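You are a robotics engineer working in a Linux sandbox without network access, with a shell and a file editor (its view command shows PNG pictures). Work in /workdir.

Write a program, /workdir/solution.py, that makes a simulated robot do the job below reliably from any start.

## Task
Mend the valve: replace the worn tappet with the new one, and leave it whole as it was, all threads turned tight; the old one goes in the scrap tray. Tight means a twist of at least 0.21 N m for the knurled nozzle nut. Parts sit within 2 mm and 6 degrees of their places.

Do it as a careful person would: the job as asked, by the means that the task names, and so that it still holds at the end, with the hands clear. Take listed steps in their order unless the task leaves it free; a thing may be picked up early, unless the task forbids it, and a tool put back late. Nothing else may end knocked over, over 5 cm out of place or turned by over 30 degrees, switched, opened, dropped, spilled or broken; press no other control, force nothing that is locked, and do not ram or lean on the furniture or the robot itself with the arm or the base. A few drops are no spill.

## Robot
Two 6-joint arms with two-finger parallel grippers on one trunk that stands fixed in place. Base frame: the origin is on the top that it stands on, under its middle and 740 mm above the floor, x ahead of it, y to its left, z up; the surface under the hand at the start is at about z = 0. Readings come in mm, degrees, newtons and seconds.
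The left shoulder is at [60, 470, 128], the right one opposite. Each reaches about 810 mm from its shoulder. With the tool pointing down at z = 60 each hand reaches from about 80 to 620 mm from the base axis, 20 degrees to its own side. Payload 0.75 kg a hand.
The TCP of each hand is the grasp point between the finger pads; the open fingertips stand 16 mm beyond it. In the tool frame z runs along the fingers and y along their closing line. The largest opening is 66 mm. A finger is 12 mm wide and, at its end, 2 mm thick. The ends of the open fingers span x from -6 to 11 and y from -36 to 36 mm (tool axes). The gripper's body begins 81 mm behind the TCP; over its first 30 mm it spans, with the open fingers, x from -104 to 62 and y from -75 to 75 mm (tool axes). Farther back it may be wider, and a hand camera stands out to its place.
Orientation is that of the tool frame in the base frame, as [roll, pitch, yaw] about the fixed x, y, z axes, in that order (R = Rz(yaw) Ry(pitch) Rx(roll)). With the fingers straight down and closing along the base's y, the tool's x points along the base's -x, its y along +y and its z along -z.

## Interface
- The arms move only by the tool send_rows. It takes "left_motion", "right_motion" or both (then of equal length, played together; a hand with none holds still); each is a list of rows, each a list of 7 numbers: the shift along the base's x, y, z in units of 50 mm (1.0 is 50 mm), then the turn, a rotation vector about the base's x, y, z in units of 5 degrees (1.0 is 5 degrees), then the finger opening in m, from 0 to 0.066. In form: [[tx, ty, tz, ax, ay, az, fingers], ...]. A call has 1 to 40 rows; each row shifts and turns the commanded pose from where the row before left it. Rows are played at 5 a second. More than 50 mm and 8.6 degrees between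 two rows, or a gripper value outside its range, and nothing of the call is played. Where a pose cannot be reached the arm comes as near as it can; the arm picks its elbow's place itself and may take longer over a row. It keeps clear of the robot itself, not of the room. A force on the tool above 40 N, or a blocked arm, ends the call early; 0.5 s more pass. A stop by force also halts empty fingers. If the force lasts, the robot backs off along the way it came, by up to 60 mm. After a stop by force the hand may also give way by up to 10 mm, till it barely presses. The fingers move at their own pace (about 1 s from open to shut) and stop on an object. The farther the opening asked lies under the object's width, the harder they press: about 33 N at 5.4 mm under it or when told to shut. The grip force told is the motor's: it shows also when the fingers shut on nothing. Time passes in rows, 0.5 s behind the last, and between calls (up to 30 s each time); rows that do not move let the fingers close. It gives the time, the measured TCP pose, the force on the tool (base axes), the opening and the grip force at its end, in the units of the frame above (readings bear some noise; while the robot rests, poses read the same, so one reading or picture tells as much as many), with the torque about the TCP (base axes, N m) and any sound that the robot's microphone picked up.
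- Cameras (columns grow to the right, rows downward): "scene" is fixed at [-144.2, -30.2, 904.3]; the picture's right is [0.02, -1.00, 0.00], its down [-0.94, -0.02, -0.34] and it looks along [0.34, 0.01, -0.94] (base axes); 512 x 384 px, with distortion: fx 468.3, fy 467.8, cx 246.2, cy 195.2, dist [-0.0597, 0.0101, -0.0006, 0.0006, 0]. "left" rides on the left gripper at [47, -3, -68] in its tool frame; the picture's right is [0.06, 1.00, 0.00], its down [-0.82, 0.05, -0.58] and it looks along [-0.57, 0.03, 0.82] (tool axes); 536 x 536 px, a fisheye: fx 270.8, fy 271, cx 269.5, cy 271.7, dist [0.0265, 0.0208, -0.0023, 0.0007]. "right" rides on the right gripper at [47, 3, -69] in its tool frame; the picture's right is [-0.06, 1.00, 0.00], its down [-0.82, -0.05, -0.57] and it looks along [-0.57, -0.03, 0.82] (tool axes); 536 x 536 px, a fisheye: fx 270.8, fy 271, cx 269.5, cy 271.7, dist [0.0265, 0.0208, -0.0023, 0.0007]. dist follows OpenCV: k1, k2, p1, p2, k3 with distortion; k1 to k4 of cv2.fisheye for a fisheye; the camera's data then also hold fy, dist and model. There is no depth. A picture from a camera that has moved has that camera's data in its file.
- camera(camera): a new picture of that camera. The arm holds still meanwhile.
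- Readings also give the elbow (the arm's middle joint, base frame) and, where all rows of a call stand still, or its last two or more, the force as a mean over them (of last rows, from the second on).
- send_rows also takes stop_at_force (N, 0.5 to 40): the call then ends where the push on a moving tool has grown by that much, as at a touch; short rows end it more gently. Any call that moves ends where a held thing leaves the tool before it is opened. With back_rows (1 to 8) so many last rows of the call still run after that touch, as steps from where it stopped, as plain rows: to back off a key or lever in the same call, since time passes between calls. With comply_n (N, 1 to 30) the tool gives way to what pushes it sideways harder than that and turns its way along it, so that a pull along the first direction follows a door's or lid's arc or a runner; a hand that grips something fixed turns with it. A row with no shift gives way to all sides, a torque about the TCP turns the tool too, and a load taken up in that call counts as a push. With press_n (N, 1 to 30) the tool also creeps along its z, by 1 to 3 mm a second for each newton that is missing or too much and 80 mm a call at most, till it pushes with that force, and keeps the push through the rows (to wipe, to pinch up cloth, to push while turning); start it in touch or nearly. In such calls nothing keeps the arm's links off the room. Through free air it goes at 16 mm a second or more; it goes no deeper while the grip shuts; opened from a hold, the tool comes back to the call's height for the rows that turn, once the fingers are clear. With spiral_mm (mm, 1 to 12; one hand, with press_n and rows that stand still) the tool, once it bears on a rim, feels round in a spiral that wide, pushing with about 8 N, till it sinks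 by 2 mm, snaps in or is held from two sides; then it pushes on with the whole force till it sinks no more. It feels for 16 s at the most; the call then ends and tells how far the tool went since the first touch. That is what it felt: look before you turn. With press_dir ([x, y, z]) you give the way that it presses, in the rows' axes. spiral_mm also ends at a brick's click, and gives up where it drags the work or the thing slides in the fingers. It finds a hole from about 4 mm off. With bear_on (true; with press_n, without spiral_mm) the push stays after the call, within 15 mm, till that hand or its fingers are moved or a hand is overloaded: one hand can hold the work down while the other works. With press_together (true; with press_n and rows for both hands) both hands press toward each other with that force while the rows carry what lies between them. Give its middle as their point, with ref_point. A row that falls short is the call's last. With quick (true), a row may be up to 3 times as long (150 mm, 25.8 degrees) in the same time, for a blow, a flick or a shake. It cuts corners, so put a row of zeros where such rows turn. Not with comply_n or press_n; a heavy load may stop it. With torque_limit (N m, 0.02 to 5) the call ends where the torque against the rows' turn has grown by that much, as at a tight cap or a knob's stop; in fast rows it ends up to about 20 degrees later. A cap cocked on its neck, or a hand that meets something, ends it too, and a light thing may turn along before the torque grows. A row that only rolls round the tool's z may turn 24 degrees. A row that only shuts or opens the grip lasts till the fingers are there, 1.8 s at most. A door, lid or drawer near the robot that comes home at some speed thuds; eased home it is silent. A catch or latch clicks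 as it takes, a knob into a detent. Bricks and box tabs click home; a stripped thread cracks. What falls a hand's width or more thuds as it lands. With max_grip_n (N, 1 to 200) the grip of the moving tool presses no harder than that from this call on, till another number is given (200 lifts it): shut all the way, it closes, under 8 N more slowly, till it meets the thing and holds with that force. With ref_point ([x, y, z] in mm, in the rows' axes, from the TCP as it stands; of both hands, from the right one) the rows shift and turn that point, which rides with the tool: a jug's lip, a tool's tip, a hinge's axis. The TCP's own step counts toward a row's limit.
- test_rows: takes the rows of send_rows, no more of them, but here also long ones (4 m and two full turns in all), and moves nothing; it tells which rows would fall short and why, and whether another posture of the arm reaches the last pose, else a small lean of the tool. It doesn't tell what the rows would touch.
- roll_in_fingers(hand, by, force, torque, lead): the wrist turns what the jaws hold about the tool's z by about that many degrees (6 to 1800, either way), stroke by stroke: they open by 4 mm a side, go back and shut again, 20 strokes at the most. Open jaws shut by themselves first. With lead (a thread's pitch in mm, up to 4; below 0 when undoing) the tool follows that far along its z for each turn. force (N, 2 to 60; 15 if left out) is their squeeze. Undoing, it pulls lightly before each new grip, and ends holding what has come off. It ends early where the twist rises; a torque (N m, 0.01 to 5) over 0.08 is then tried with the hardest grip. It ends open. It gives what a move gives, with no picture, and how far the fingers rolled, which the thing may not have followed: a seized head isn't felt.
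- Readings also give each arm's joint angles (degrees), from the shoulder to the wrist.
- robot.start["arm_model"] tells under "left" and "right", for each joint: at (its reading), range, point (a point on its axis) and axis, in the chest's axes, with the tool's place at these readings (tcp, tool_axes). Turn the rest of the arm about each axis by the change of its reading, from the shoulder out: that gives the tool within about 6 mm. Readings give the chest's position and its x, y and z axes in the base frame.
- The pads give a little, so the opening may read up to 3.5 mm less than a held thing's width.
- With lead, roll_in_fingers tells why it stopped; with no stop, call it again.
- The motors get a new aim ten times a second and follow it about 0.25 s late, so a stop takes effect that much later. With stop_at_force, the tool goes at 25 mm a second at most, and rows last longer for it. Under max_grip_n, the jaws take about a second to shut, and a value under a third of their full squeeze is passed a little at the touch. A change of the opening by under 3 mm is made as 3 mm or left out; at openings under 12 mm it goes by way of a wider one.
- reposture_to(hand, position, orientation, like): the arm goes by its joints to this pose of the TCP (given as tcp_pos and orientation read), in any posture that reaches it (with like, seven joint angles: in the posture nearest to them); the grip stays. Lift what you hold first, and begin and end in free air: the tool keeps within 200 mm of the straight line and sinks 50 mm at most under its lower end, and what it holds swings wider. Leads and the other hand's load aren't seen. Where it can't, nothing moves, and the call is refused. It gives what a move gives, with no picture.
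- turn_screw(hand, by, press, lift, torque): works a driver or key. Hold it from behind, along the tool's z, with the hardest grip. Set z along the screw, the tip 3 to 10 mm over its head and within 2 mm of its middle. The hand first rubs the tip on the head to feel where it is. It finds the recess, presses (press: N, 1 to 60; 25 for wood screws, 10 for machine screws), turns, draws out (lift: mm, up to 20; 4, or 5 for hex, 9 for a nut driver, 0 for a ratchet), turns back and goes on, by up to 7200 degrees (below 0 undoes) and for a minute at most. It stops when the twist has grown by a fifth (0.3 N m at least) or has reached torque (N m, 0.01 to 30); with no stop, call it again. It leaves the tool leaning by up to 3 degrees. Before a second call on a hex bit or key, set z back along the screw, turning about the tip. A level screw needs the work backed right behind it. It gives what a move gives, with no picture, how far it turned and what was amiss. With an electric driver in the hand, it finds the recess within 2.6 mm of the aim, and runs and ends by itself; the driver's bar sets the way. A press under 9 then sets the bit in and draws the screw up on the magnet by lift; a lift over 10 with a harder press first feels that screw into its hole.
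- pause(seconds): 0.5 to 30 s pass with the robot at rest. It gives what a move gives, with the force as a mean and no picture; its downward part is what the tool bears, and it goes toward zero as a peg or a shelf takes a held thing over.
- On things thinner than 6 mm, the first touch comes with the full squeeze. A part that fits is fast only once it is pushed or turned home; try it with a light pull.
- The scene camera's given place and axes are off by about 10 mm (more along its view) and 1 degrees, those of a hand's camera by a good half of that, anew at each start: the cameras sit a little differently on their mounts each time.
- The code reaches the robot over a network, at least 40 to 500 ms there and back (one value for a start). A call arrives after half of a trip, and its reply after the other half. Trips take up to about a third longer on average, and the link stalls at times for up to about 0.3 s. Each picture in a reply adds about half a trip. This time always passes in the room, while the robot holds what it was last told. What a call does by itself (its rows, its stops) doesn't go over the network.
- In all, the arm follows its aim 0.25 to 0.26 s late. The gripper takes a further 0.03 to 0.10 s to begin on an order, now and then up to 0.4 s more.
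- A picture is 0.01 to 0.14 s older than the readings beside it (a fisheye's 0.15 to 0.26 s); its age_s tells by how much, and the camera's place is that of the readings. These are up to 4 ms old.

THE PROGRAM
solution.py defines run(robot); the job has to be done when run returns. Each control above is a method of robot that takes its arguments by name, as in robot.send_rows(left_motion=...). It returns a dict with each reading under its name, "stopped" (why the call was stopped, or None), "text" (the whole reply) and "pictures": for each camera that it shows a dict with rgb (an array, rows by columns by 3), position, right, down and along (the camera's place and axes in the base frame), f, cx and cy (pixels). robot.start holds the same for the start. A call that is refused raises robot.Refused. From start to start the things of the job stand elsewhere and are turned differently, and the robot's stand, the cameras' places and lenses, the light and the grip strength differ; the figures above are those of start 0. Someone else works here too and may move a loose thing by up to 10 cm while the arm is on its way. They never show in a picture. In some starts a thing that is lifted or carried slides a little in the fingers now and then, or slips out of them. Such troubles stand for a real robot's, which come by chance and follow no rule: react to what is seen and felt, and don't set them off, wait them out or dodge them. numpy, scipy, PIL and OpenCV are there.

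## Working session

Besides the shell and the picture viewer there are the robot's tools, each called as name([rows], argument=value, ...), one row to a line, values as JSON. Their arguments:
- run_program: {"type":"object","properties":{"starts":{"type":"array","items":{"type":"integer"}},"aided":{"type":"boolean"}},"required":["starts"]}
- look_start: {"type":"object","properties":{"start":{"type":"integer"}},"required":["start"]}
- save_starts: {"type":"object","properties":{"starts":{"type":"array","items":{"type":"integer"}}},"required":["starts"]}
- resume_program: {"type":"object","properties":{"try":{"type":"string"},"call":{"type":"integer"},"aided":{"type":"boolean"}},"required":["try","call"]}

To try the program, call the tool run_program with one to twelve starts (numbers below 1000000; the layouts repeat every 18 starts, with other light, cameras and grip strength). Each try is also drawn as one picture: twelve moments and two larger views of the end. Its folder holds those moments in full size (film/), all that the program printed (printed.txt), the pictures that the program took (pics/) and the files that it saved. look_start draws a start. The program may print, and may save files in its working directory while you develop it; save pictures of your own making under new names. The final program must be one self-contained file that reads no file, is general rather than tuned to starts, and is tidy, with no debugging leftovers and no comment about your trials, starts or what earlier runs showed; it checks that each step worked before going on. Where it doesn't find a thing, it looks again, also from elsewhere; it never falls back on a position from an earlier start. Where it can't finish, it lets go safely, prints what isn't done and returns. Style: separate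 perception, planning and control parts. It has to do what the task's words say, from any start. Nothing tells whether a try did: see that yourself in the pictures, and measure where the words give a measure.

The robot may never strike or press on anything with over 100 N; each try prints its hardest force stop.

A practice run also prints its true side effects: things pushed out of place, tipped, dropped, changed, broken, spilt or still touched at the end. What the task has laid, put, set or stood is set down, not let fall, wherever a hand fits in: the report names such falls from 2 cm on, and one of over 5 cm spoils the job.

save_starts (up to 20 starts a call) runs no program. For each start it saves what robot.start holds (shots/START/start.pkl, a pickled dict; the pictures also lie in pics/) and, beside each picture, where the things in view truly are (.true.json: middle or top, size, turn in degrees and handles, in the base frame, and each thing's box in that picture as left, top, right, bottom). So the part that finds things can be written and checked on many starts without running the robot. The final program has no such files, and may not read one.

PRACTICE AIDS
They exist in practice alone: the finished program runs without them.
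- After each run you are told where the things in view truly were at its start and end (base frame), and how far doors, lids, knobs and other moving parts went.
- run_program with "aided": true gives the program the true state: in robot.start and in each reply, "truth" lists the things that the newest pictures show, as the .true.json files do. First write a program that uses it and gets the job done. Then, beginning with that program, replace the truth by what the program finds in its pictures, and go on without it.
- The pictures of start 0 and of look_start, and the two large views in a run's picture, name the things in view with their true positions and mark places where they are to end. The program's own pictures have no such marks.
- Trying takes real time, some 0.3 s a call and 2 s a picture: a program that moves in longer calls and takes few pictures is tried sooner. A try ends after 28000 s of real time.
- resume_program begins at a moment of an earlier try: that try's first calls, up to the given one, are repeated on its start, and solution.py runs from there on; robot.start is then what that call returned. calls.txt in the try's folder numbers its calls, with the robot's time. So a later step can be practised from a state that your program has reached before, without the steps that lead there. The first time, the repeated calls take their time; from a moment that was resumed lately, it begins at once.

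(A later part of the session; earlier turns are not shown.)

```bash
cd /workdir && cat src/d_arm_model.py src/e_planning.py
```

```text
# ------------------------------------------------------------------ where the hands truly are

JOINTS = [0, 1, 3, 4, 5, 6]


class Kinematics:
    """One arm's joints, as its readings have them."""

    def __init__(self, start, side):
        model, chest = start["arm_model"][side], np.array(start["chest position"])
        self.home = np.array(model["at"])[JOINTS]
        self.range = np.array(model["range"])[JOINTS]
        self.points = np.array(model["point"])[JOINTS] + chest
        self.axes = unit(np.array(model["axis"])[JOINTS])
        self.tool = Pose(model["tcp"] + chest, Rotation.from_matrix(np.transpose(model["tool_axes"])).as_matrix())

    def forward(self, q):
        """The tool's pose, and its change for a degree of each joint."""
        link, axes, points = Pose(), [], []
        for axis, point, angle in zip(self.axes, self.points, q - self.home):
            axes.append(link.R @ axis)
            points.append(link @ point)
            R = turn(axis * angle)
            link = link @ Pose(point - R @ point, R)
        tool = link @ self.tool
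        return tool, np.vstack([np.radians(np.cross(axes, tool.p - np.array(points))).T, np.transpose(axes)])

    def inverse(self, goal, q):
        """The joint angles for a pose, near q."""
        for _ in range(40):
            tool, slope = self.forward(q)
            step = np.linalg.solve(slope, goal.change_from(tool))
            q = q + step / max(1, np.abs(step).max() / 20)
            if np.abs(step).max() < 1e-3:
                break
        return q


class PoseError:
    """How the tool's true pose differs from its reading: a Gaussian process over what the camera has seen."""

    def __init__(self, kinematics):
        self.kinematics, self.sightings, self.weights = kinematics, [], None

    def describe(self, q):
        """The tool's pose as a vector, and how joint offsets, sag, footing and the tool's mount would move it."""
        tool, slope = self.kinematics.forward(q)
        offsets = slope * [1.0, 0.4, 0.4, 2.3, 1.5, 2.1]
        sag = slope[:, 1:3] * np.degrees(slope[2, 1:3]) / 1200
        footing = np.block([[3 * np.eye(3), 0.5 * np.radians(np.cross(np.eye(3), tool.p)).T],
                            [np.zeros((3, 3)), 0.5 * np.eye(3)]])
        mount = np.kron(np.diag([0.5, 0.15]), tool.R)
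        return np.r_[tool.p, 15 * tool.R.ravel()], np.hstack([offsets, sag, footing, mount])

    @staticmethod
    def kernel(a, b):
        nearness = np.exp(-0.5 * np.sum((a[0] - b[0]) ** 2) / 60 ** 2)
        return a[1] @ b[1].T + nearness * np.diag([0.9] * 3 + [0.1] * 3) ** 2

    def add(self, q, error, covariance):
        self.sightings.append((self.describe(q), error, covariance))
        states, errors, covariances = zip(*self.sightings)
        matrix = np.block([[self.kernel(a, b) for b in states] for a in states]) + block_diag(*covariances)
        self.weights = np.linalg.solve(matrix, np.concatenate(errors))

    def __call__(self, q):
        if not self.sightings:
            return np.zeros(6)
        state = self.describe(q)
        return np.hstack([self.kernel(state, other) for other, _, _ in self.sightings]) @ self.weights


def place_fixture(sightings):
    """The fixture's pose that best squares the hands' readings with (error model, joints, tool seen from it)."""
    def pose(x):
        return Pose((x[0], x[1], 0), turn(x[2] * UP))

    def misfit(x):
        rows = []
        for error, q, seen in sightings:
            state = error.describe(q)
            miss = (pose(x) @ seen).change_from(error.kinematics.forward(q)[0])
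            rows.append(np.linalg.solve(np.linalg.cholesky(error.kernel(state, state)), miss))
        return np.concatenate(rows)

    error, q, seen = sightings[0]
    guess = error.kinematics.forward(q)[0] @ seen.inverse()
    return pose(least_squares(misfit, [*guess.p[:2], azimuth_of(guess.R[:, 0])]).x)


# ======================================================================== Planning

TRAVEL_HEIGHT = 185.0
SCRAP_LEAN = 42.0
LEANS = (-45, -36, -25, -13, 0, 13, 25, 36, 45)
AZIMUTHS = np.arange(-195, 76, 15)  # those that the left hand can turn to
SHOULDER = np.array([60, 470, 128])
# The gripper's crossbar, its lever, its camera and the wrist, as boxes in the tool frame.
HAND_BOXES = (((-35, -75, -150), (35, 75, -81)), ((-104, -22, -130), (0, 22, -81)),
              ((30, -25, -110), (72, 25, -50)), ((-45, -45, -250), (45, 45, -150)))
# The robot's camera mast (foot, knuckle, pole) and its shoulders.
ROBOT_BODY = (Box(Pose((0, 0, 10)), np.array([24, 24, 10]), 18), Box(Pose(), np.array([0, 0, 55]), 35),
              Box(Pose((0, 0, 60), turn([0, -17.5, 0])) @ Pose(250 * UP), np.array([0, 0, 250]), 22),
              Box(Pose((60, 470, 0)), np.array([0, 0, 130]), 85), Box(Pose((60, -470, 0)), np.array([0, 0, 130]), 85))


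def hand_points(opening):
    """Points all over the hand, in the tool frame."""
    points = [grid(*(np.linspace(a, b, int((b - a) / 18) + 2) for a, b in zip(*box))) for box in HAND_BOXES]
    for tip, root in ((FINGER[0], FINGER[2]), (FINGER[3], FINGER[4]), ((-2, 2, 16), (-25, 28, -48))):
        points += [(np.linspace(tip, root, 12) + [0, opening / 2, 0]) * [1, side, 1] for side in (1, -1)]
    return np.concatenate(points)


class Bench:
    """What is known of the things on the bench."""

    def __init__(self, fixture, tray, block, leaflet):
        self.fixture, self.tray, self.block, self.leaflet = fixture, tray, block, leaflet
        self.loose = {}  # the poses in which parts were last seen or left, off the valve
        self.taken = []  # places that turned out not to be free

    def seat(self, part):
        return self.fixture.p + part.seat * UP

    def obstacles(self, but=None):
        valve = (PLATE, ((-16, -16, 81), (16, 16, 124)), *FIXTURE_BOXES)
        return [*ROBOT_BODY, *self.taken, *(Box.between(self.fixture, *box) for box in valve),
                *(box for box in (self.tray, self.block, self.leaflet) if box and box is not but),
                *(part.box(pose) for part, pose in self.loose.items() if part is not but)]

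    def room(self, points, but=None):
        """The least distance from these points to anything."""
        return min(box.distance(points).min() for box in self.obstacles(but))

    def room_for_hand(self, tools, opening, but=None):
        points = hand_points(opening)
        return self.room(np.concatenate([tool @ points for tool in tools]), but)


@dataclass
class Approach:
    """A way for the hand to get at a place."""
    azimuth: float
    lean: float
    tool: Pose
    room: float
    merit: float


def differs(part, pose, planned):
    """Whether a part's pose is too far from the planned one for the plan to hold."""
    return np.linalg.norm(pose @ part.middle - planned @ part.middle) > 12 or pose.axis @ planned.axis < 0.98


def above_table(tool, part):
    return (tool @ hand_points(part.opening))[:, 2].min() > 0.5


def upright_lean(held):
    """The lean of the tool at which a held part stands upright."""
    return np.degrees(np.arctan2(-held.axis[0], -held.axis[2]))


def grip_pose(part, pose, azimuth, lean=0.0):
    """The tool's pose for holding a part. Held at a slant, it is taken deeper, as far as the table allows."""
    R, grip = pointing(azimuth, lean), np.array(part.grip, float)
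    if lean or pose.tilt > 45:
        grip[2] = min(grip[2], 10)
    tool = Pose(pose @ part.middle - R @ grip, R)
    return tool.shifted(max(1.5 - (tool @ FINGER[:2])[:, 2].min(), 0) * UP)


def release_pose(part, held, place, azimuth, lean):
    """The tool's pose at which a held part touches down at this place."""
    return part.resting(place, pointing(azimuth, lean) @ held.R) @ held.inverse()


def rate(bench, part, pose, tool, azimuth, lean):
    """How good an approach to a part is: with room for the hand, bare table behind the part and little turning."""
    room = bench.room_for_hand([tool.shifted(rise * UP) for rise in (0, 40, 100)], part.opening + 6, part)
    top = pose @ (part.widest[2] * UP)
    backdrop = top + np.outer(np.linspace(0.2, 1, 5) * top[2], 0.7 * heading(azimuth) - UP)
    merit = min(room, 25) + 0.5 * min(bench.room(backdrop, part), 14) - 0.02 * abs(azimuth)
    return Approach(azimuth, lean, tool, room, merit)


def rank_grips(bench, side, part, pose, leans=LEANS):
    """The ways of picking a part up, those first whose fingers point most nearly along it."""
    azimuths = side * AZIMUTHS
    if 45 < pose.tilt < 135:
        azimuths = [a for a in azimuth_of(pose.axis) + span(360, 180) if AZIMUTHS[0] <= side * a <= AZIMUTHS[-1]]
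    grips = []
    for azimuth, lean in itertools.product(azimuths, leans):
        tool = grip_pose(part, pose, azimuth, lean)
        if above_table(tool, part):
            grips.append(rate(bench, part, pose, tool, azimuth, lean))
            grips[-1].merit -= 2 * abs(upright_lean(tool.inverse() @ pose))
    return sorted((grip for grip in grips if grip.room > 2), key=lambda grip: -grip.merit)


def release_lean(part, held):
    """The tool's lean that stands a held part up. Failing that it is laid down, to be taken from a better side."""
    wanted = upright_lean(held)
    lean = next(lean for lean in np.linspace(wanted, 0, 60)
                if not lean or abs(lean) < 55 and above_table(release_pose(part, held, np.zeros(3), 0, lean), part))
    return lean if abs(wanted - lean) < part.steady or abs(wanted) > 125 else 0


def free_places(bench, side, part):
    """Places on the table at which this hand might leave a part, as (merit, place), the most open first."""
    places = grid(np.arange(0, 260, 20), side * np.arange(-60, 320, 20), [0])
    room = np.min([box.distance(places + 10 * UP) for box in bench.obstacles()], axis=0)
    away = np.linalg.norm(places - bench.fixture.p, axis=1)
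    stretch = np.maximum(np.linalg.norm(places - SHOULDER * [1, side, 0], axis=1) - 420, 0)
    merit = np.minimum(room, 90) - 0.15 * away - 0.2 * stretch
    return [(merit[k], places[k]) for k in np.argsort(-merit) if room[k] > part.radius + 20][:30]


def plan_parking(bench, side, part, held):
    """Ways to leave a held part where it can be picked up again well, as (merit, place, approach), the best first."""
    lean = release_lean(part, held)
    for merit, place in free_places(bench, side, part):
        tools = {azimuth: release_pose(part, held, place, azimuth, lean) for azimuth in side * AZIMUTHS}
        approaches = [rate(bench, part, tool @ held, tool, azimuth, lean) for azimuth, tool in tools.items()]
        for approach in sorted((a for a in approaches if a.room > 15), key=lambda approach: -approach.merit):
            released = approach.tool @ held
            lies = released.tilt > part.steady
            left = part.resting(place, tilted(azimuth_of(released.axis), part.lying[0]) if lies else np.eye(3))
            grips = rank_grips(bench, side, part, left, (-45, 45) if lies else (0,))
            if grips and grips[0].room > 12 and grips[0].tool.axis @ left.axis < 0:
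                yield merit, place, approach


def rank_scrap_poses(bench, held):
    """Ways to set the held tappet down in the tray, at such a slant that it lies down, the best first."""
    lean = next(lean for lean in (0, SCRAP_LEAN, -SCRAP_LEAN) if abs(lean - upright_lean(held)) > 34)
    approaches = []
    for azimuth in range(-60, 91, 30):
        tool = release_pose(WORN, held, np.r_[bench.tray.pose.p[:2], TRAY_FLOOR], azimuth, lean)
        room = bench.room_for_hand([tool, tool.shifted(50 * UP)], 40, bench.tray)
        approaches.append(Approach(azimuth, lean, tool, room, min(room, 25) - 0.02 * abs(azimuth - 45)))
    return sorted(approaches, key=lambda approach: -approach.merit)


def plan_route(bench, start, start_azimuth, goal, goal_azimuth, opening):
    """Tool poses that lead up to travel height, across with room to spare, and down to the goal."""
    a, b = (np.r_[p[:2], max(p[2], TRAVEL_HEIGHT)] for p in (start.p, goal.p))
    middle = (a + b) / 2
    best = None
    for via in (middle, [150, middle[1], middle[2]], [170, middle[1], middle[2] + 50]):
        count = int(max(np.linalg.norm(b - a) / 60, abs(goal_azimuth - start_azimuth) / 40)) + 1
        points = np.vstack([np.linspace(a, via, count + 1), np.linspace(via, b, count + 1)[1:]])
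        azimuths = np.linspace(start_azimuth, goal_azimuth, len(points))
        route = [Pose(point, pointing(azimuth)) for point, azimuth in zip(points, azimuths)]
        room = min(bench.room_for_hand(route[1:-1], opening), 20)
        if best is None or room > best[0] + 2:
            best = room, route
    return [Pose(a, start.R), *best[1], Pose(b, goal.R), goal]
```

```bash
cd /workdir && cat src/f_control.py
```

```text
# ========================================================================= Control

ROW_UNITS, ROW_GRAIN = np.repeat([50.0, 5.0], 3), np.repeat([0.1, 0.01], 3)
JITTER = np.array([0.12, 0.13, 0.22, 0.12, 0.17, 0.17])  # how far a joint's small step misses
JOINT_SETS = [np.array(chosen) for chosen in itertools.product((False, True), repeat=6) if any(chosen)]
# Tolerances for the three shifts and the three turns of a pose.
ROUGH = np.array([2.0, 2.0, 3.0, 1.5, 1.5, 4.0])
CLOSE = np.array([0.7, 0.7, 1.0, 0.9, 0.9, 3.0])
FINE = np.array([0.4, 0.4, 1.2, 0.8, 0.8, 3.0])
SLIDING = np.array([0.4, 0.4, 1.3, 1.0, 1.0, 4.0])
GUIDED = np.array([0.9, 0.9, 1.3, 0.55, 0.55, 4.0])  # for a part that the valve keeps on its axis


class Arm:
    """One arm: it goes to true poses, allowing for its joints' friction and for its readings' error."""

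    def __init__(self, robot, name):
        self.robot, self.name, self.side = robot, name, 1 if name == "left" else -1
        self.kinematics = Kinematics(robot.start, name)
        self.error = PoseError(self.kinematics)
        self.note(robot.start)
        self.command = self.reading   # the pose that the robot was last told
        self.in_step = False          # whether that is known exactly
        self.trim = np.zeros(6)       # learnt part of the joints' lag
        self.roll_range = sorted((-85 * self.side, 80 * self.side))  # the azimuths between which it turns the nut
        self.opening = 66.0
        self.part = None              # the part in the fingers
        self.grasped = self.held = None         # its pose in the tool frame: as it was taken, and as last seen
        self.mount = self.nominal_mount = None  # the camera on the hand: as it sits, and as the readings have it
        self.table = None             # the table's colour in this camera

    # -------------------------------------------------------------- state

    def note(self, reply):
        def read(key):
            return np.array(reply[f"{self.name}_{key}"], float)

        self.reading = Pose.of_reading(read("tcp_pos"), read("orientation"))
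        self.q = self.kinematics.inverse(self.reading, read("joint angles")[JOINTS])
        self.gap, self.twist = float(read("finger_gap")), read("wrist_torque")[2]

    @property
    def pose(self):
        return self.reading.nudged(self.error(self.q))

    @property
    def azimuth(self):
        """The azimuth of the tool, counted without a jump over the range of the last joint."""
        return self.side * ((self.side * azimuth_of(self.pose.R[:, 1]) - 90 * self.side + 250) % 360 - 250)

    def picture(self):
        """A new picture. Its camera data also give a fresher reading than the last move did."""
        data = self.robot.camera(camera=self.name)["pictures"][self.name]
        if self.nominal_mount:
            self.reading = camera_pose(data) @ self.nominal_mount.inverse()
            self.q = self.kinematics.inverse(self.reading, self.q)
        return Picture(data, self.gap, self.table)

    def calibrate(self):
        """Find out how the camera sits on the hand. Returns its last picture, or None if that failed."""
        pictures = []
        for opening in (25, 66):
            self.open(opening)
            pictures.insert(0, self.picture())
        nominal = self.reading.inverse() @ camera_pose(pictures[0].data)
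        self.mount = fit_mount(pictures, nominal)
        if not self.mount:
            return None
        self.nominal_mount, self.table = nominal, pictures[0].table
        pictures[0].blank_out_fingers(self.mount)
        return pictures[0]

    def learn(self, tool, covariance):
        """Take in where the camera shows the tool to be."""
        self.error.add(self.q, tool.change_from(self.reading), 2 * covariance)

    # -------------------------------------------------------------- rows

    def rows(self, aims):
        """The rows that lead the command through these aims, in the robot's own steps, and where they leave it."""
        rows, command = [], self.command
        for aim in aims:
            change = np.round(aim.change_from(command) / ROW_GRAIN) * ROW_GRAIN
            rows.append([*(change / ROW_UNITS).tolist(), self.opening / 1000])
            command = command.nudged(change)
        return {f"{self.name}_motion": rows}, command

    def send(self, aims, **options):
        """Play a row for each aim. Returns why they were stopped, if they were."""
        stopped = None
        while aims and not stopped:
            rows, self.command = self.rows(aims[:40])
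            reply = self.robot.send_rows(**rows, **options)
            self.note(reply)
            stopped, aims = reply["stopped"], aims[40:]
        if stopped:
            self.command, self.in_step = self.reading, False
        if self.part and (self.gap < 0.8 or "left the tool" in (stopped or "")):
            part, self.part = self.part, None
            raise Setback(f"the {part.name} has left the fingers")
        return stopped

    def wait(self, rows=1):
        self.send([self.command] * rows)

    def reposture(self, reading):
        """Go to a pose by the joints, which also makes the command known."""
        place, angles = reading.p.round(1), Rotation.from_matrix(reading.R).as_euler("xyz", degrees=True).round(1)
        self.note(self.robot.reposture_to(hand=self.name, position=place.tolist(), orientation=angles.tolist()))
        self.command, self.in_step = Pose.of_reading(place, angles), True

    # -------------------------------------------------------------- moves

    def lag(self, q):
        """By how much the joints' aims must lead them: a part against gravity, and one against friction."""
        reach = abs(np.degrees(self.kinematics.forward(q)[1][2, 1]))
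        return (np.array([0, -0.0021 * reach, -0.52, 0, 0, 0]) + self.trim,
                np.array([0.18, 0.06 + 0.0016 * reach, 0.40, 0.22, 0.20, 0.2]))

    def follow(self, path, extra=0.0, free=True):
        """Take the joints along a path, their aims leading by the lag. Returns how far they went."""
        start = self.q
        weight, friction = self.lag(start)
        lead = np.clip((self.kinematics.inverse(self.command, start) - start - weight) / friction, -1, 1)
        path, aims = np.vstack([start, path]), [self.command]
        for k in range(1, len(path)):
            ahead = path[min(k + 2, len(path) - 1)] - path[k - 1]
            lead = np.where(np.abs(ahead) > 1e-6, np.sign(ahead), lead / 2)
            weight, friction = self.lag(path[k])
            aims += aims[-1].steps_to(self.kinematics.forward(path[k] + weight + lead * friction + extra)[0], 45, 8)
        stopped = self.send(aims[1:])
        if stopped:
            raise Setback(f"the {self.name} arm was {stopped}")
        went = self.q - start
        if free and self.in_step:
            excess = self.kinematics.inverse(self.command, self.q) - self.q - weight - np.sign(went) * friction
            self.trim += 0.25 * (np.abs(went) > 0.2) * np.clip(excess, -0.5, 0.5) * [0, 1, 1, 0, 0, 0]
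        return went

    def joint_path(self, goals, step=25.0, angle=7.5):
        """Joint angles along straight lines through these true poses."""
        path, last = [self.q], self.pose
        for goal in goals:
            for pose in last.steps_to(goal, step, angle):
                path.append(self.kinematics.inverse(pose.nudged(-self.error(path[-1])), path[-1]))
            last = goal

    def reaches(self, goals):
        """Whether the robot would take the tool through these poses."""
        path = self.joint_path(goals, 60, 30)
        if np.any(path < self.kinematics.range[:, 0] + 2) or np.any(path > self.kinematics.range[:, 1] - 2):
            return False
        rows, _ = self.rows([self.kinematics.forward(q)[0] for q in path[1:41]])
        return "every row" in self.robot.test_rows(**rows)["text"]

    def move(self, *goals, step=25.0, free=True):
        """Go through the goals, easing into the last so that the joints do not run past it."""
        path = self.joint_path(goals, step)
        path = np.vstack([path[:-1], path[-2] + np.outer([0.55, 0.85, 1], path[-1] - path[-2])])
        self.follow(np.where(np.ptp(path, axis=0) > 0.1, path, self.q)[1:], free=free)

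    def miss(self, goal, tip):
        """How far a point of the tool (tip) and the tool's orientation are from where the goal has them."""
        pose = self.pose
        return np.r_[goal @ tip - pose @ tip, turn_vector(goal.R @ pose.R.T)]

    def correction(self, goal, tolerance, tip):
        """A step toward the goal by as few joints as will do, since each that moves adds its own miss."""
        slope = self.kinematics.forward(self.q)[1]
        slope[:3] += np.radians(np.cross(slope[3:].T, self.pose.R @ tip)).T
        slope, miss = slope / tolerance[:, None], self.miss(goal, tip) / tolerance
        best = np.inf, None
        for chosen in JOINT_SETS:
            step = np.zeros(6)
            step[chosen] = np.linalg.lstsq(slope[:, chosen], miss, rcond=None)[0]
            cost = np.sum((slope @ step - miss) ** 2) + np.sum((slope * JITTER)[:, chosen] ** 2)
            best = min(best, (cost, step), key=lambda option: option[0])
        return best[1]

    def settle(self, goal, tolerance=CLOSE, tip=np.zeros(3), tries=6):
        """In free air, work the tool to the goal."""
        extra = np.zeros(6)
        for _ in range(tries):
            miss = np.abs(self.miss(goal, tip))
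            if np.all(miss < tolerance * [1, 1, 1, 1.8, 1.8, 1]):
                return
            if miss[:3].max() > 15 or miss[3:].max() > 5:
                self.move(goal)
                continue
            step = self.correction(goal, tolerance, tip)
            extra = np.where(extra * step > 0, extra, 0)
            went = self.follow([self.q + step], extra)
            extra = np.where(went * step < 0.3 * step ** 2, extra + 0.1 * np.sign(step), 0)

    def slide(self, goal, tip=np.zeros(3), step=4.5, push=8.0, tolerance=SLIDING):
        """Go straight up or down toward the goal in short steps, as far as it goes. Returns what is left."""
        stalls, left = 0, self.miss(goal, tip)[2]
        way = np.sign(left)
        while stalls < 2 and left * way > 1.0:
            wanted = way * (min(abs(left), step) + stalls * (push - step) / 2)
            aim = goal.shifted((wanted - left) * UP)
            self.follow([self.q + self.correction(aim, tolerance, tip)], free=False)
            before, left = left, self.miss(goal, tip)[2]
            stalls = stalls + 1 if (before - left) / wanted < 0.3 else 0
        return left * way

    def roll(self, angle, rise=0.0, rate=22.0, **options):
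        """Turn the last joint alone, counterclockwise from above. Returns why it was stopped, if it was."""
        change, start = np.r_[rise * UP, -angle * self.command.axis], self.command
        shares = np.linspace(0, 1, int(abs(angle) / rate) + 2)[1:]
        return self.send([start.nudged(share * change) for share in shares], **options)

    # -------------------------------------------------------------- fingers

    def open(self, opening):
        self.part, self.opening = None, opening
        self.wait()

    def shut(self):
        self.opening = 0.0
        self.wait(2)

    def grasp(self, part, pose):
        """Shut the fingers on a part that has this pose. False if they did not meet it."""
        self.shut()
        if not -3.5 < self.gap - 2 * part.radius < 0.25:
            return False
        seen = self.pose.inverse() @ pose
        self.part = part
        self.grasped = self.held = Pose(seen.p * [1, 0, 1], swing(UP, unit(seen.axis * [1, 0, 1])))
        return True

    @property
    def grip_has_shifted(self):
        change = self.held.change_from(self.grasped)
        return abs(change[2]) > 3 or np.linalg.norm(change[3:]) > 6

    def carrying(self, place, azimuth):
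        """The tool's pose at which the held part stands upright with its lower end at this place."""
        R = swing(pointing(azimuth) @ self.held.axis, UP) @ pointing(azimuth)
        return Pose(place - R @ self.held.p, R)
```

```bash
cd /workdir && cat src/g_job.py
```

```text
# ========================================================================= The job

# Places from which a hand looks over its side of the bench: (x, y, z, azimuth) for the left one.
LOOKOUTS = ((150, 130, 290, 0), (200, 70, 270, -50), (120, 260, 270, 0), (210, 220, 260, -100), (110, 120, 270, 50),
            (50, 210, 250, -90), (30, 190, 250, -170))
REST = (200, 300, 260)
ATTEMPTS = 7
STROKE, NUT_OPENING = 165.0, 43.0
STROKE_LEAD = THREAD_PITCH * STROKE / 360
# Twists in N m: where running the nut down ends, what is aimed at, and the least that counts as tight.
# The last two lie above the 0.21 asked for by more than the friction in the wrist's reading.
RUNNING_TWIST, AIMED_TWIST, LEAST_TWIST = 0.25, 0.40, 0.31
SEAT_TOLERANCE = 4.0
# Sideways offsets, along and across the camera's view, that are tried in turn when a part does not go on.
OFFSETS = np.array([[0, 0, 0], [0, 0, 0], [1.4, 0, 0], [-1.4, 0, 0], [0, 1.2, 0], [0, -1.2, 0]])
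# Heights of a part's lower end: clear of the valve, where it enters, and where it comes to rest.
WAY_ON = {NEW: (NECK_TOP, NECK_TOP, NEW.seat), CAP: (114, COLLAR_TOP, CAP.seat),
          NUT: (124, SKIRT_TOP, NUT.seat + THREAD_LENGTH), WORN: (NECK_TOP, NECK_TOP, WORN.seat)}


class Job:
    def __init__(self, robot):
        self.arms = self.left, self.right = Arm(robot, "left"), Arm(robot, "right")
        self.bench = None
        self.working = None            # the arm that is not at rest
        self.valve = {WORN, CAP, NUT}  # what is in and on the valve
        self.nut_home = True
        self.scrapped = False
        self.attempt = 0

    # -------------------------------------------------------------- getting about

    def make_way_for(self, arm):
        if self.working not in (None, arm):
            self.rest(self.working)
        self.working = arm

    def route(self, arm, goal, azimuth):
        return plan_route(self.bench, arm.pose, arm.azimuth, goal, azimuth, arm.gap)

    def reaches(self, arm, approach):
        self.make_way_for(arm)
        return arm.reaches(self.route(arm, approach.tool, approach.azimuth))

    def travel(self, arm, goal, azimuth):
        """Take a hand over everything to the goal."""
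        self.make_way_for(arm)
        route = self.route(arm, goal, azimuth)
        if not arm.in_step:
            arm.move(route[0])
            arm.reposture(arm.reading)
        arm.move(*route)

    def hover(self, arm, place, height, azimuth):
        """Look down on a place from this height."""
        self.travel(arm, Pose((*place[:2], height), pointing(azimuth)), azimuth)
        return self.look(arm)

    def rest(self, arm):
        self.travel(arm, Pose(np.multiply(REST, [1, arm.side, 1]), pointing(0)), 0)
        self.working = None

    # -------------------------------------------------------------- looking

    def look(self, arm):
        """Take a picture, and learn from it where the hand truly is, how it holds its part and what has been moved."""
        picture = arm.picture()
        picture.blank_out_fingers(arm.mount)
        if arm.part:
            arm.held = find_in_hand(arm.part, picture, arm.mount, arm.grasped) or arm.held
            picture.blank_out_part(arm.part, arm.held, arm.mount)
        fit = fit_tool(picture, arm.pose, arm.mount, self.bench.fixture, self.nut_home, 6)
        if fit.sound:
            arm.learn(arm.pose.nudged(fit.change), fit.covariance)
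        picture.camera = arm.pose @ arm.mount
        for part, pose in list(self.bench.loose.items()):
            if shows_bare(picture, pose @ part.middle, part.radius / 2):
                self.spot(part, picture)
        return picture

    def first_sight(self, arm):
        """Calibrate a hand's camera and find the fixture with it."""
        for x, y, z, azimuth in LOOKOUTS:
            arm.move(Pose((x, arm.side * y, z), pointing(arm.side * azimuth)))
            picture = arm.calibrate()
            found = picture and find_fixture(picture, arm.reading, arm.mount)
            if found:
                return arm.q, picture, *found
        raise Failure(f"the {arm.name} hand cannot find the valve")

    def survey(self):
        """Look the bench over with both hands."""
        for arm in self.arms:
            above = Pose((*arm.pose.p[:2], 300), arm.pose.R)
            arm.move(above, Pose((200, arm.side * 260, 300), above.R))
            arm.reposture(Pose((190, arm.side * 260, 300), pointing(0)))
        sights = []
        for arm in self.arms:
            sights.append(self.first_sight(arm))
            arm.move(Pose(np.multiply(REST, [1, arm.side, 1]), pointing(0)))
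        fixture = place_fixture([(arm.error, q, seen) for arm, (q, _, seen, _) in zip(self.arms, sights)])
        for arm, (q, picture, seen, fit) in zip(self.arms, sights):
            arm.error.add(q, (fixture @ seen).change_from(arm.kinematics.forward(q)[0]), 2 * fit.covariance)
            picture.camera = fixture @ seen @ arm.mount
        pictures = [picture for _, picture, _, _ in sights]
        self.bench = Bench(fixture, find_tray(pictures), find_block(pictures), find_leaflet(pictures))
        if not any(self.spot(NEW, picture) for picture in pictures):
            self.search(NEW)

    def spot(self, part, picture):
        """Whether the picture shows the part on the table; if so, its pose is noted."""
        def is_free(point):
            return self.bench.room(point[None], part) > 3

        def candidates():
            known = self.bench.loose.get(part)
            if known:
                yield find_on_table(part, picture, known @ part.middle, known)
            for spot in list(filter(is_free, likely_spots(part, picture)[:12]))[:6]:
                pose = find_on_table(part, picture, spot - (part.widest[2] * UP - part.middle))
                if pose and is_free(pose @ part.middle) and is_free(pose @ (5 * UP)):
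                    yield pose

        pose = next(filter(None, candidates()), None)
        if pose:
            self.bench.loose[part] = pose
        return bool(pose)

    def look_around(self, arms):
        """Pictures from one lookout after another."""
        for lookouts in (LOOKOUTS[:2], LOOKOUTS[2:]):
            for arm in arms:
                for x, y, z, azimuth in lookouts:
                    yield self.hover(arm, (x, arm.side * y), z, arm.side * azimuth)

    def search(self, part):
        self.bench.loose.pop(part, None)
        arms = self.arms[::-1] if self.working is self.right else self.arms
        if not any(self.spot(part, picture) for picture in self.look_around(arms)):
            raise Failure(f"the {part.name} is nowhere to be seen")

    def look_at_tray(self, arm):
        """Find the tray where it is now. Returns the picture that shows it."""
        def pictures():
            if self.bench.tray:
                yield self.hover(arm, self.bench.tray.pose.p + [40, 0, 0], 220, 0)
            yield from self.look_around([arm])

        for picture in pictures():
            tray = find_tray([picture])
            if tray:
                self.bench.tray = tray
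                return picture
        raise Failure("the scrap tray is nowhere to be seen")

    def locate(self, part):
        """With empty fingers, find out where a part has got to."""
        arm, seat = self.working or self.left, self.bench.seat(part)
        self.travel(arm, Pose((*seat[:2], 165), pointing(0)), 0)
        arm.open(66)
        picture = self.look(arm)
        if find_on_valve(part, picture, seat):
            return self.valve.add(part)
        self.valve.discard(part)
        if part is WORN:
            self.scrapped = shows_in_tray(WORN, self.look_at_tray(self.right), self.bench.tray)
        if not (part is WORN and self.scrapped) and not self.spot(part, picture):
            self.search(part)

    # -------------------------------------------------------------- picking up and putting down

    def fetch(self, part):
        """Pick a part up from the table. Returns the arm that holds it.

        A part that goes on the valve is needed in line with the fingers. If it lies, or stands where only
        a leaning hand fits in, it is first stood up in the open.
        """
        shunned = []
        for _ in range(12):
            planned = self.bench.loose[part]
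            arm, grip = self.choose_grip(part, shunned)
            if not self.pick(arm, part, grip):
                shunned = [] if differs(part, self.bench.loose[part], planned) else [*shunned, grip.azimuth]
            elif part is WORN or abs(upright_lean(arm.grasped)) < 8:
                return arm
            else:
                self.park(arm)
        raise Setback(f"the {part.name} could not be picked up")

    def choose_grip(self, part, shunned):
        """The hand and its approach for picking a part up."""
        pose = self.bench.loose[part]
        for arm in self.arms if pose.p[1] > self.bench.fixture.p[1] - 60 else self.arms[::-1]:
            grips = rank_grips(self.bench, arm.side, part, pose)
            for grip in sorted(grips, key=lambda grip: sum(abs(grip.azimuth - other) < 25 for other in shunned))[:20]:
                if self.reaches(arm, grip):
                    return arm, grip
        raise Failure(f"no hand can get at the {part.name}")

    def pick(self, arm, part, grip):
        """One try at picking a part up, looking again on the way down in case it has been moved."""
        loose = self.bench.loose
        planned, azimuth = loose[part], grip.azimuth
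        arm.open(part.opening)
        self.travel(arm, grip.tool.shifted(120 * UP), azimuth)
        for rise in (35, 0):
            if not self.spot(part, self.look(arm)):
                self.search(part)
                return False
            if differs(part, loose[part], planned):
                return False
            goal = grip_pose(part, loose[part], azimuth, grip.lean).shifted(rise * UP)
            arm.move(goal, step=15)
            arm.settle(goal, ROUGH if rise else CLOSE)
        if not arm.grasp(part, loose[part]):
            arm.open(part.opening)
            return False
        del loose[part]
        arm.move(arm.pose.shifted(25 * UP), step=12)
        self.look(arm)
        return True

    def park(self, arm):
        """Leave the held part on a free place of the table."""
        part, bench = arm.part, self.bench
        for _ in range(6):
            plans = itertools.islice(plan_parking(bench, arm.side, part, arm.held), 20)
            _, place, approach = next((plan for plan in plans if self.reaches(arm, plan[2])), [None] * 3)
            if not approach:
                break
            if shows_bare(self.hover(arm, place, TRAVEL_HEIGHT, approach.azimuth), place, part.radius + 8):
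                return self.set_down(arm, place, approach.azimuth)
            bench.taken.append(Box(Pose(place), np.array([10, 10, 30])))
        raise Failure(f"there is no free place for the {part.name}")

    def set_down(self, arm, place, azimuth):
        def goal(height):
            return release_pose(part, arm.held, place + height * UP, azimuth, release_lean(part, arm.held))

        part = arm.part
        self.travel(arm, goal(45), azimuth)
        self.look(arm)
        arm.move(goal(9), step=12)
        arm.settle(goal(7), ROUGH, arm.held.p)
        arm.slide(goal(-5), arm.held.p, 4, 4, GUIDED)
        self.bench.loose[part] = part.resting(arm.pose @ arm.held @ part.middle * [1, 1, 0], np.eye(3))
        if not self.spot(part, self.let_go(arm, 45)):
            self.search(part)

    def let_go(self, arm, rise=35):
        arm.open(arm.part.opening)
        arm.move(arm.pose.shifted(rise * UP), step=12)
        return self.look(arm)

    def scrap(self, arm):
        """Lay the held tappet in the tray."""
        self.look_at_tray(arm)
        tray = self.bench.tray
        approach = next((way for way in rank_scrap_poses(self.bench, arm.held) if self.reaches(arm, way)), None)
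        if not approach:
            raise Failure("the scrap tray is out of reach")
        tool = approach.tool
        self.travel(arm, tool.shifted(60 * UP), approach.azimuth)
        floor = TopView(self.look(arm), TRAY_FLOOR, tray.pose.p[:2], (25, 25))
        if np.mean(floor["red"][floor.shown] > 0.25) < 0.8:
            raise Setback("the tray has been moved")
        arm.move(tool.shifted(10 * UP), step=18)
        arm.slide(tool.shifted(-6 * UP), arm.held.p, 4, 4)
        arm.open(40)
        self.scrapped = shows_in_tray(WORN, self.look_at_tray(arm), self.bench.tray)
        if not self.scrapped:
            raise Setback("the worn tappet does not show in the tray")

    # -------------------------------------------------------------- work on the valve

    def inspect(self, part, picture):
        """The pose of a part that should be on the valve."""
        pose = find_on_valve(part, picture, self.bench.seat(part))
        if not pose:
            raise Setback(f"the {part.name} does not show on the valve")
        return pose

    def take_off(self, arm, part):
        """Lift the cap or the worn tappet off the valve."""
        grip = grip_pose(part, Pose(self.bench.seat(part)), 0)
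        self.hover(arm, grip.p, grip.p[2] + 60, 0)
        arm.open(part.opening)
        arm.move(grip.shifted(30 * UP), step=15)
        picture = self.look(arm)
        place = self.inspect(part, picture).p
        if place[2] < part.seat + SEAT_TOLERANCE:
            place[2] = part.seat
        pose, fit = fit_upright(part, picture, place)
        if not shows_part(part, pose, fit, picture, picture.camera):
            pose = Pose(place)
        for higher in (0, 2.5, -2.5):
            grip = grip_pose(part, pose, 0).shifted(higher * UP)
            arm.move(grip, step=10)
            arm.settle(grip)
            if arm.grasp(part, pose):
                return self.draw_out(arm, 0)
            arm.open(part.opening)
        raise Setback(f"the {part.name} could not be grasped")

    def draw_out(self, arm, azimuth):
        """Lift the held part along the valve's axis till it is clear."""
        goal = arm.carrying(self.bench.fixture.p + (WAY_ON[arm.part][0] + 5) * UP, azimuth)
        if arm.slide(goal, arm.held.p, 5, 9, GUIDED) > 3:
            raise Setback(f"the {arm.part.name} is stuck")
        self.valve.remove(arm.part)
        self.look(arm)

    def put_on(self, arm, azimuth):
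        """Lower the held part along the valve's axis till it comes to rest."""
        def goal(height, offset=0):
            return arm.carrying(self.bench.fixture.p + offset + height * UP, azimuth)

        part = arm.part
        clear, entry, rest = WAY_ON[part]
        self.travel(arm, goal(clear + 18), azimuth)
        self.look(arm)
        arm.settle(goal(clear + 5), CLOSE, arm.held.p)
        arm.slide(goal(entry + 4), arm.held.p, 4.5, 4.5, GUIDED)
        for offset in OFFSETS @ turn(azimuth * UP).T:
            self.look(arm)
            if arm.grip_has_shifted:
                raise Setback(f"the {part.name} has shifted in the fingers")
            arm.settle(goal(entry + 4, offset), FINE, arm.held.p)
            if (arm.slide(goal(entry - 5, offset), arm.held.p, 3.2, 4) < 2
                    and arm.slide(goal(rest - 2.5), arm.held.p, 4.5, 7, GUIDED) < 7):
                return self.valve.add(part)
            arm.slide(goal(entry + 4, offset), arm.held.p, tolerance=GUIDED)
        raise Setback(f"the {part.name} does not go on")

    def reach_round_nut(self, arm, azimuth):
        """Bring the open fingers down round the nut. Returns its height."""
        self.hover(arm, self.bench.fixture.p, 150, 0)
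        arm.open(NUT_OPENING)
        arm.move(Pose(self.bench.fixture.p + 145 * UP, pointing(azimuth)))
        height = self.inspect(NUT, self.look(arm)).p[2]
        arm.move(grip_pose(NUT, Pose(self.bench.fixture.p + (height + 5) * UP), azimuth), step=10)
        return height

    def grip_nut(self, arm, azimuth, height):
        """With open fingers round the nut, turn to the azimuth and take hold of it."""
        pose = Pose(self.bench.fixture.p + np.clip(height, NUT.seat, NUT.seat + THREAD_LENGTH) * UP)
        arm.roll(azimuth - arm.azimuth)
        arm.settle(grip_pose(NUT, pose, azimuth), tries=4)
        if not arm.grasp(NUT, pose):
            raise Setback("the nut could not be grasped")

    def unscrew(self, arm):
        """Turn the nut up its thread, trying with a light pull whether it is free, and lift it off."""
        low, high = arm.roll_range
        self.hover(arm, self.bench.fixture.p, 150, high)
        height = self.reach_round_nut(arm, low)
        self.nut_home = False
        for _ in range(20):
            self.grip_nut(arm, low, height)
            arm.roll(STROKE, STROKE_LEAD, 12)
            height += STROKE_LEAD
            if height > NUT.seat + THREAD_LENGTH:
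                start = arm.pose
                if arm.slide(start.shifted(10 * UP), push=7, tolerance=GUIDED) < 4:
                    return self.draw_out(arm, high)
                arm.slide(start, push=5, tolerance=GUIDED)
            arm.open(NUT_OPENING)
        raise Setback("the nut does not come off")

    def run_down(self, arm, height):
        """Turn the held nut down its thread, stroke by stroke, till the twist rises."""
        for stroke in range(16):
            press = 3 if 0 < stroke < 3 else 0
            stopped = arm.roll(-STROKE, -STROKE_LEAD - press, 8, torque_limit=RUNNING_TWIST)
            arm.open(NUT_OPENING)
            height -= STROKE_LEAD
            if stopped:
                return
            self.grip_nut(arm, arm.roll_range[1], height)
        arm.open(NUT_OPENING)

    def tighten(self, arm):
        """Turn the nut on in small steps till the twist is high enough."""
        self.grip_nut(arm, 30, NUT.seat)
        twist = 0
        for _ in range(25):
            arm.roll(-2.5)
            arm.wait(2)
            twist = max(twist, arm.twist)
            if twist > AIMED_TWIST:
                break
        if twist < LEAST_TWIST:
            raise Setback("the nut is not tight")
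        self.inspect(NUT, self.let_go(arm))
        self.nut_home = True

    # -------------------------------------------------------------- the steps, each from whatever state it finds

    def remove_nut(self):
        if NUT in self.valve:
            self.unscrew(self.left)
            self.park(self.left)

    def remove_cap(self):
        if CAP in self.valve:
            held = grip_pose(CAP, Pose(), 0).inverse()
            arm = max(self.arms, key=lambda arm: next(plan_parking(self.bench, arm.side, CAP, held), [-np.inf])[0])
            self.take_off(arm, CAP)
            self.park(arm)

    def scrap_worn_tappet(self):
        if WORN in self.valve:
            self.take_off(self.right, WORN)
        elif not self.scrapped:
            self.fetch(WORN)
        if not self.scrapped:
            self.scrap(self.working)

    def insert_new_tappet(self):
        if NEW not in self.valve:
            arm = self.fetch(NEW)
            self.put_on(arm, (-60, -30, -85)[self.attempt % 3] * arm.side)
            self.inspect(NEW, self.let_go(arm))

    def refit_cap(self):
        if CAP in self.valve:
            picture = self.hover(self.working, self.bench.fixture.p, 150, 0)
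        else:
            arm = self.fetch(CAP)
            self.put_on(arm, (0, -45, 30)[self.attempt % 3] * arm.side)
            picture = self.let_go(arm)
        if self.inspect(CAP, picture).p[2] > CAP.seat + SEAT_TOLERANCE:
            self.take_off(self.working, CAP)
            raise Setback("the cap did not go down to its seat")

    def refit_nut(self):
        if NUT in self.valve:
            arm = self.working
            height = self.reach_round_nut(arm, arm.roll_range[1])
            self.grip_nut(arm, arm.roll_range[1], height)
        else:
            arm, height = self.fetch(NUT), NUT.seat + THREAD_LENGTH
            self.put_on(arm, arm.roll_range[1])
        self.run_down(arm, height)
        if self.reach_round_nut(arm, 30) > NUT.seat + SEAT_TOLERANCE:
            self.unscrew(arm)
            raise Setback("the nut did not run down to its seat")
        self.tighten(arm)

    def recover(self, part):
        """Put down what the hand holds, or else find out where the part is."""
        arm = self.working
        if arm and arm.part and arm.part not in self.valve:
            return self.park(arm)
        if arm and arm.part:
            arm.open(arm.part.opening)
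        self.locate(part)

    def persist(self, step, part):
        for self.attempt in range(ATTEMPTS):
            try:
                if self.attempt:
                    self.recover(part)
                return step()
            except Setback as setback:
                print(f"Setback: {setback}.")
        raise Failure(f"the {part.name} gave too much trouble")

    def run(self):
        steps = [(self.remove_nut, NUT), (self.remove_cap, CAP), (self.scrap_worn_tappet, WORN),
                 (self.insert_new_tappet, NEW), (self.refit_cap, CAP), (self.refit_nut, NUT)]
        try:
            self.survey()
            while steps:
                self.persist(*steps[0])
                del steps[0]
            print("The valve is mended.")
        except (Failure, self.left.robot.Refused) as failure:
            print(f"Stopped: {failure}. Not done:", ", ".join(step.__name__.replace("_", " ") for step, _ in steps))
        self.stand_down()

    def stand_down(self):
        """Leave nothing in the fingers and the hands clear."""
        arm = self.working
        if arm and arm.part:
            with suppress(Failure, arm.robot.Refused):
                self.recover(arm.part)
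        for _ in range(2):
            if self.working:
                with suppress(Failure, arm.robot.Refused):
                    self.rest(self.working)


def run(robot):
    Job(robot).run()
```

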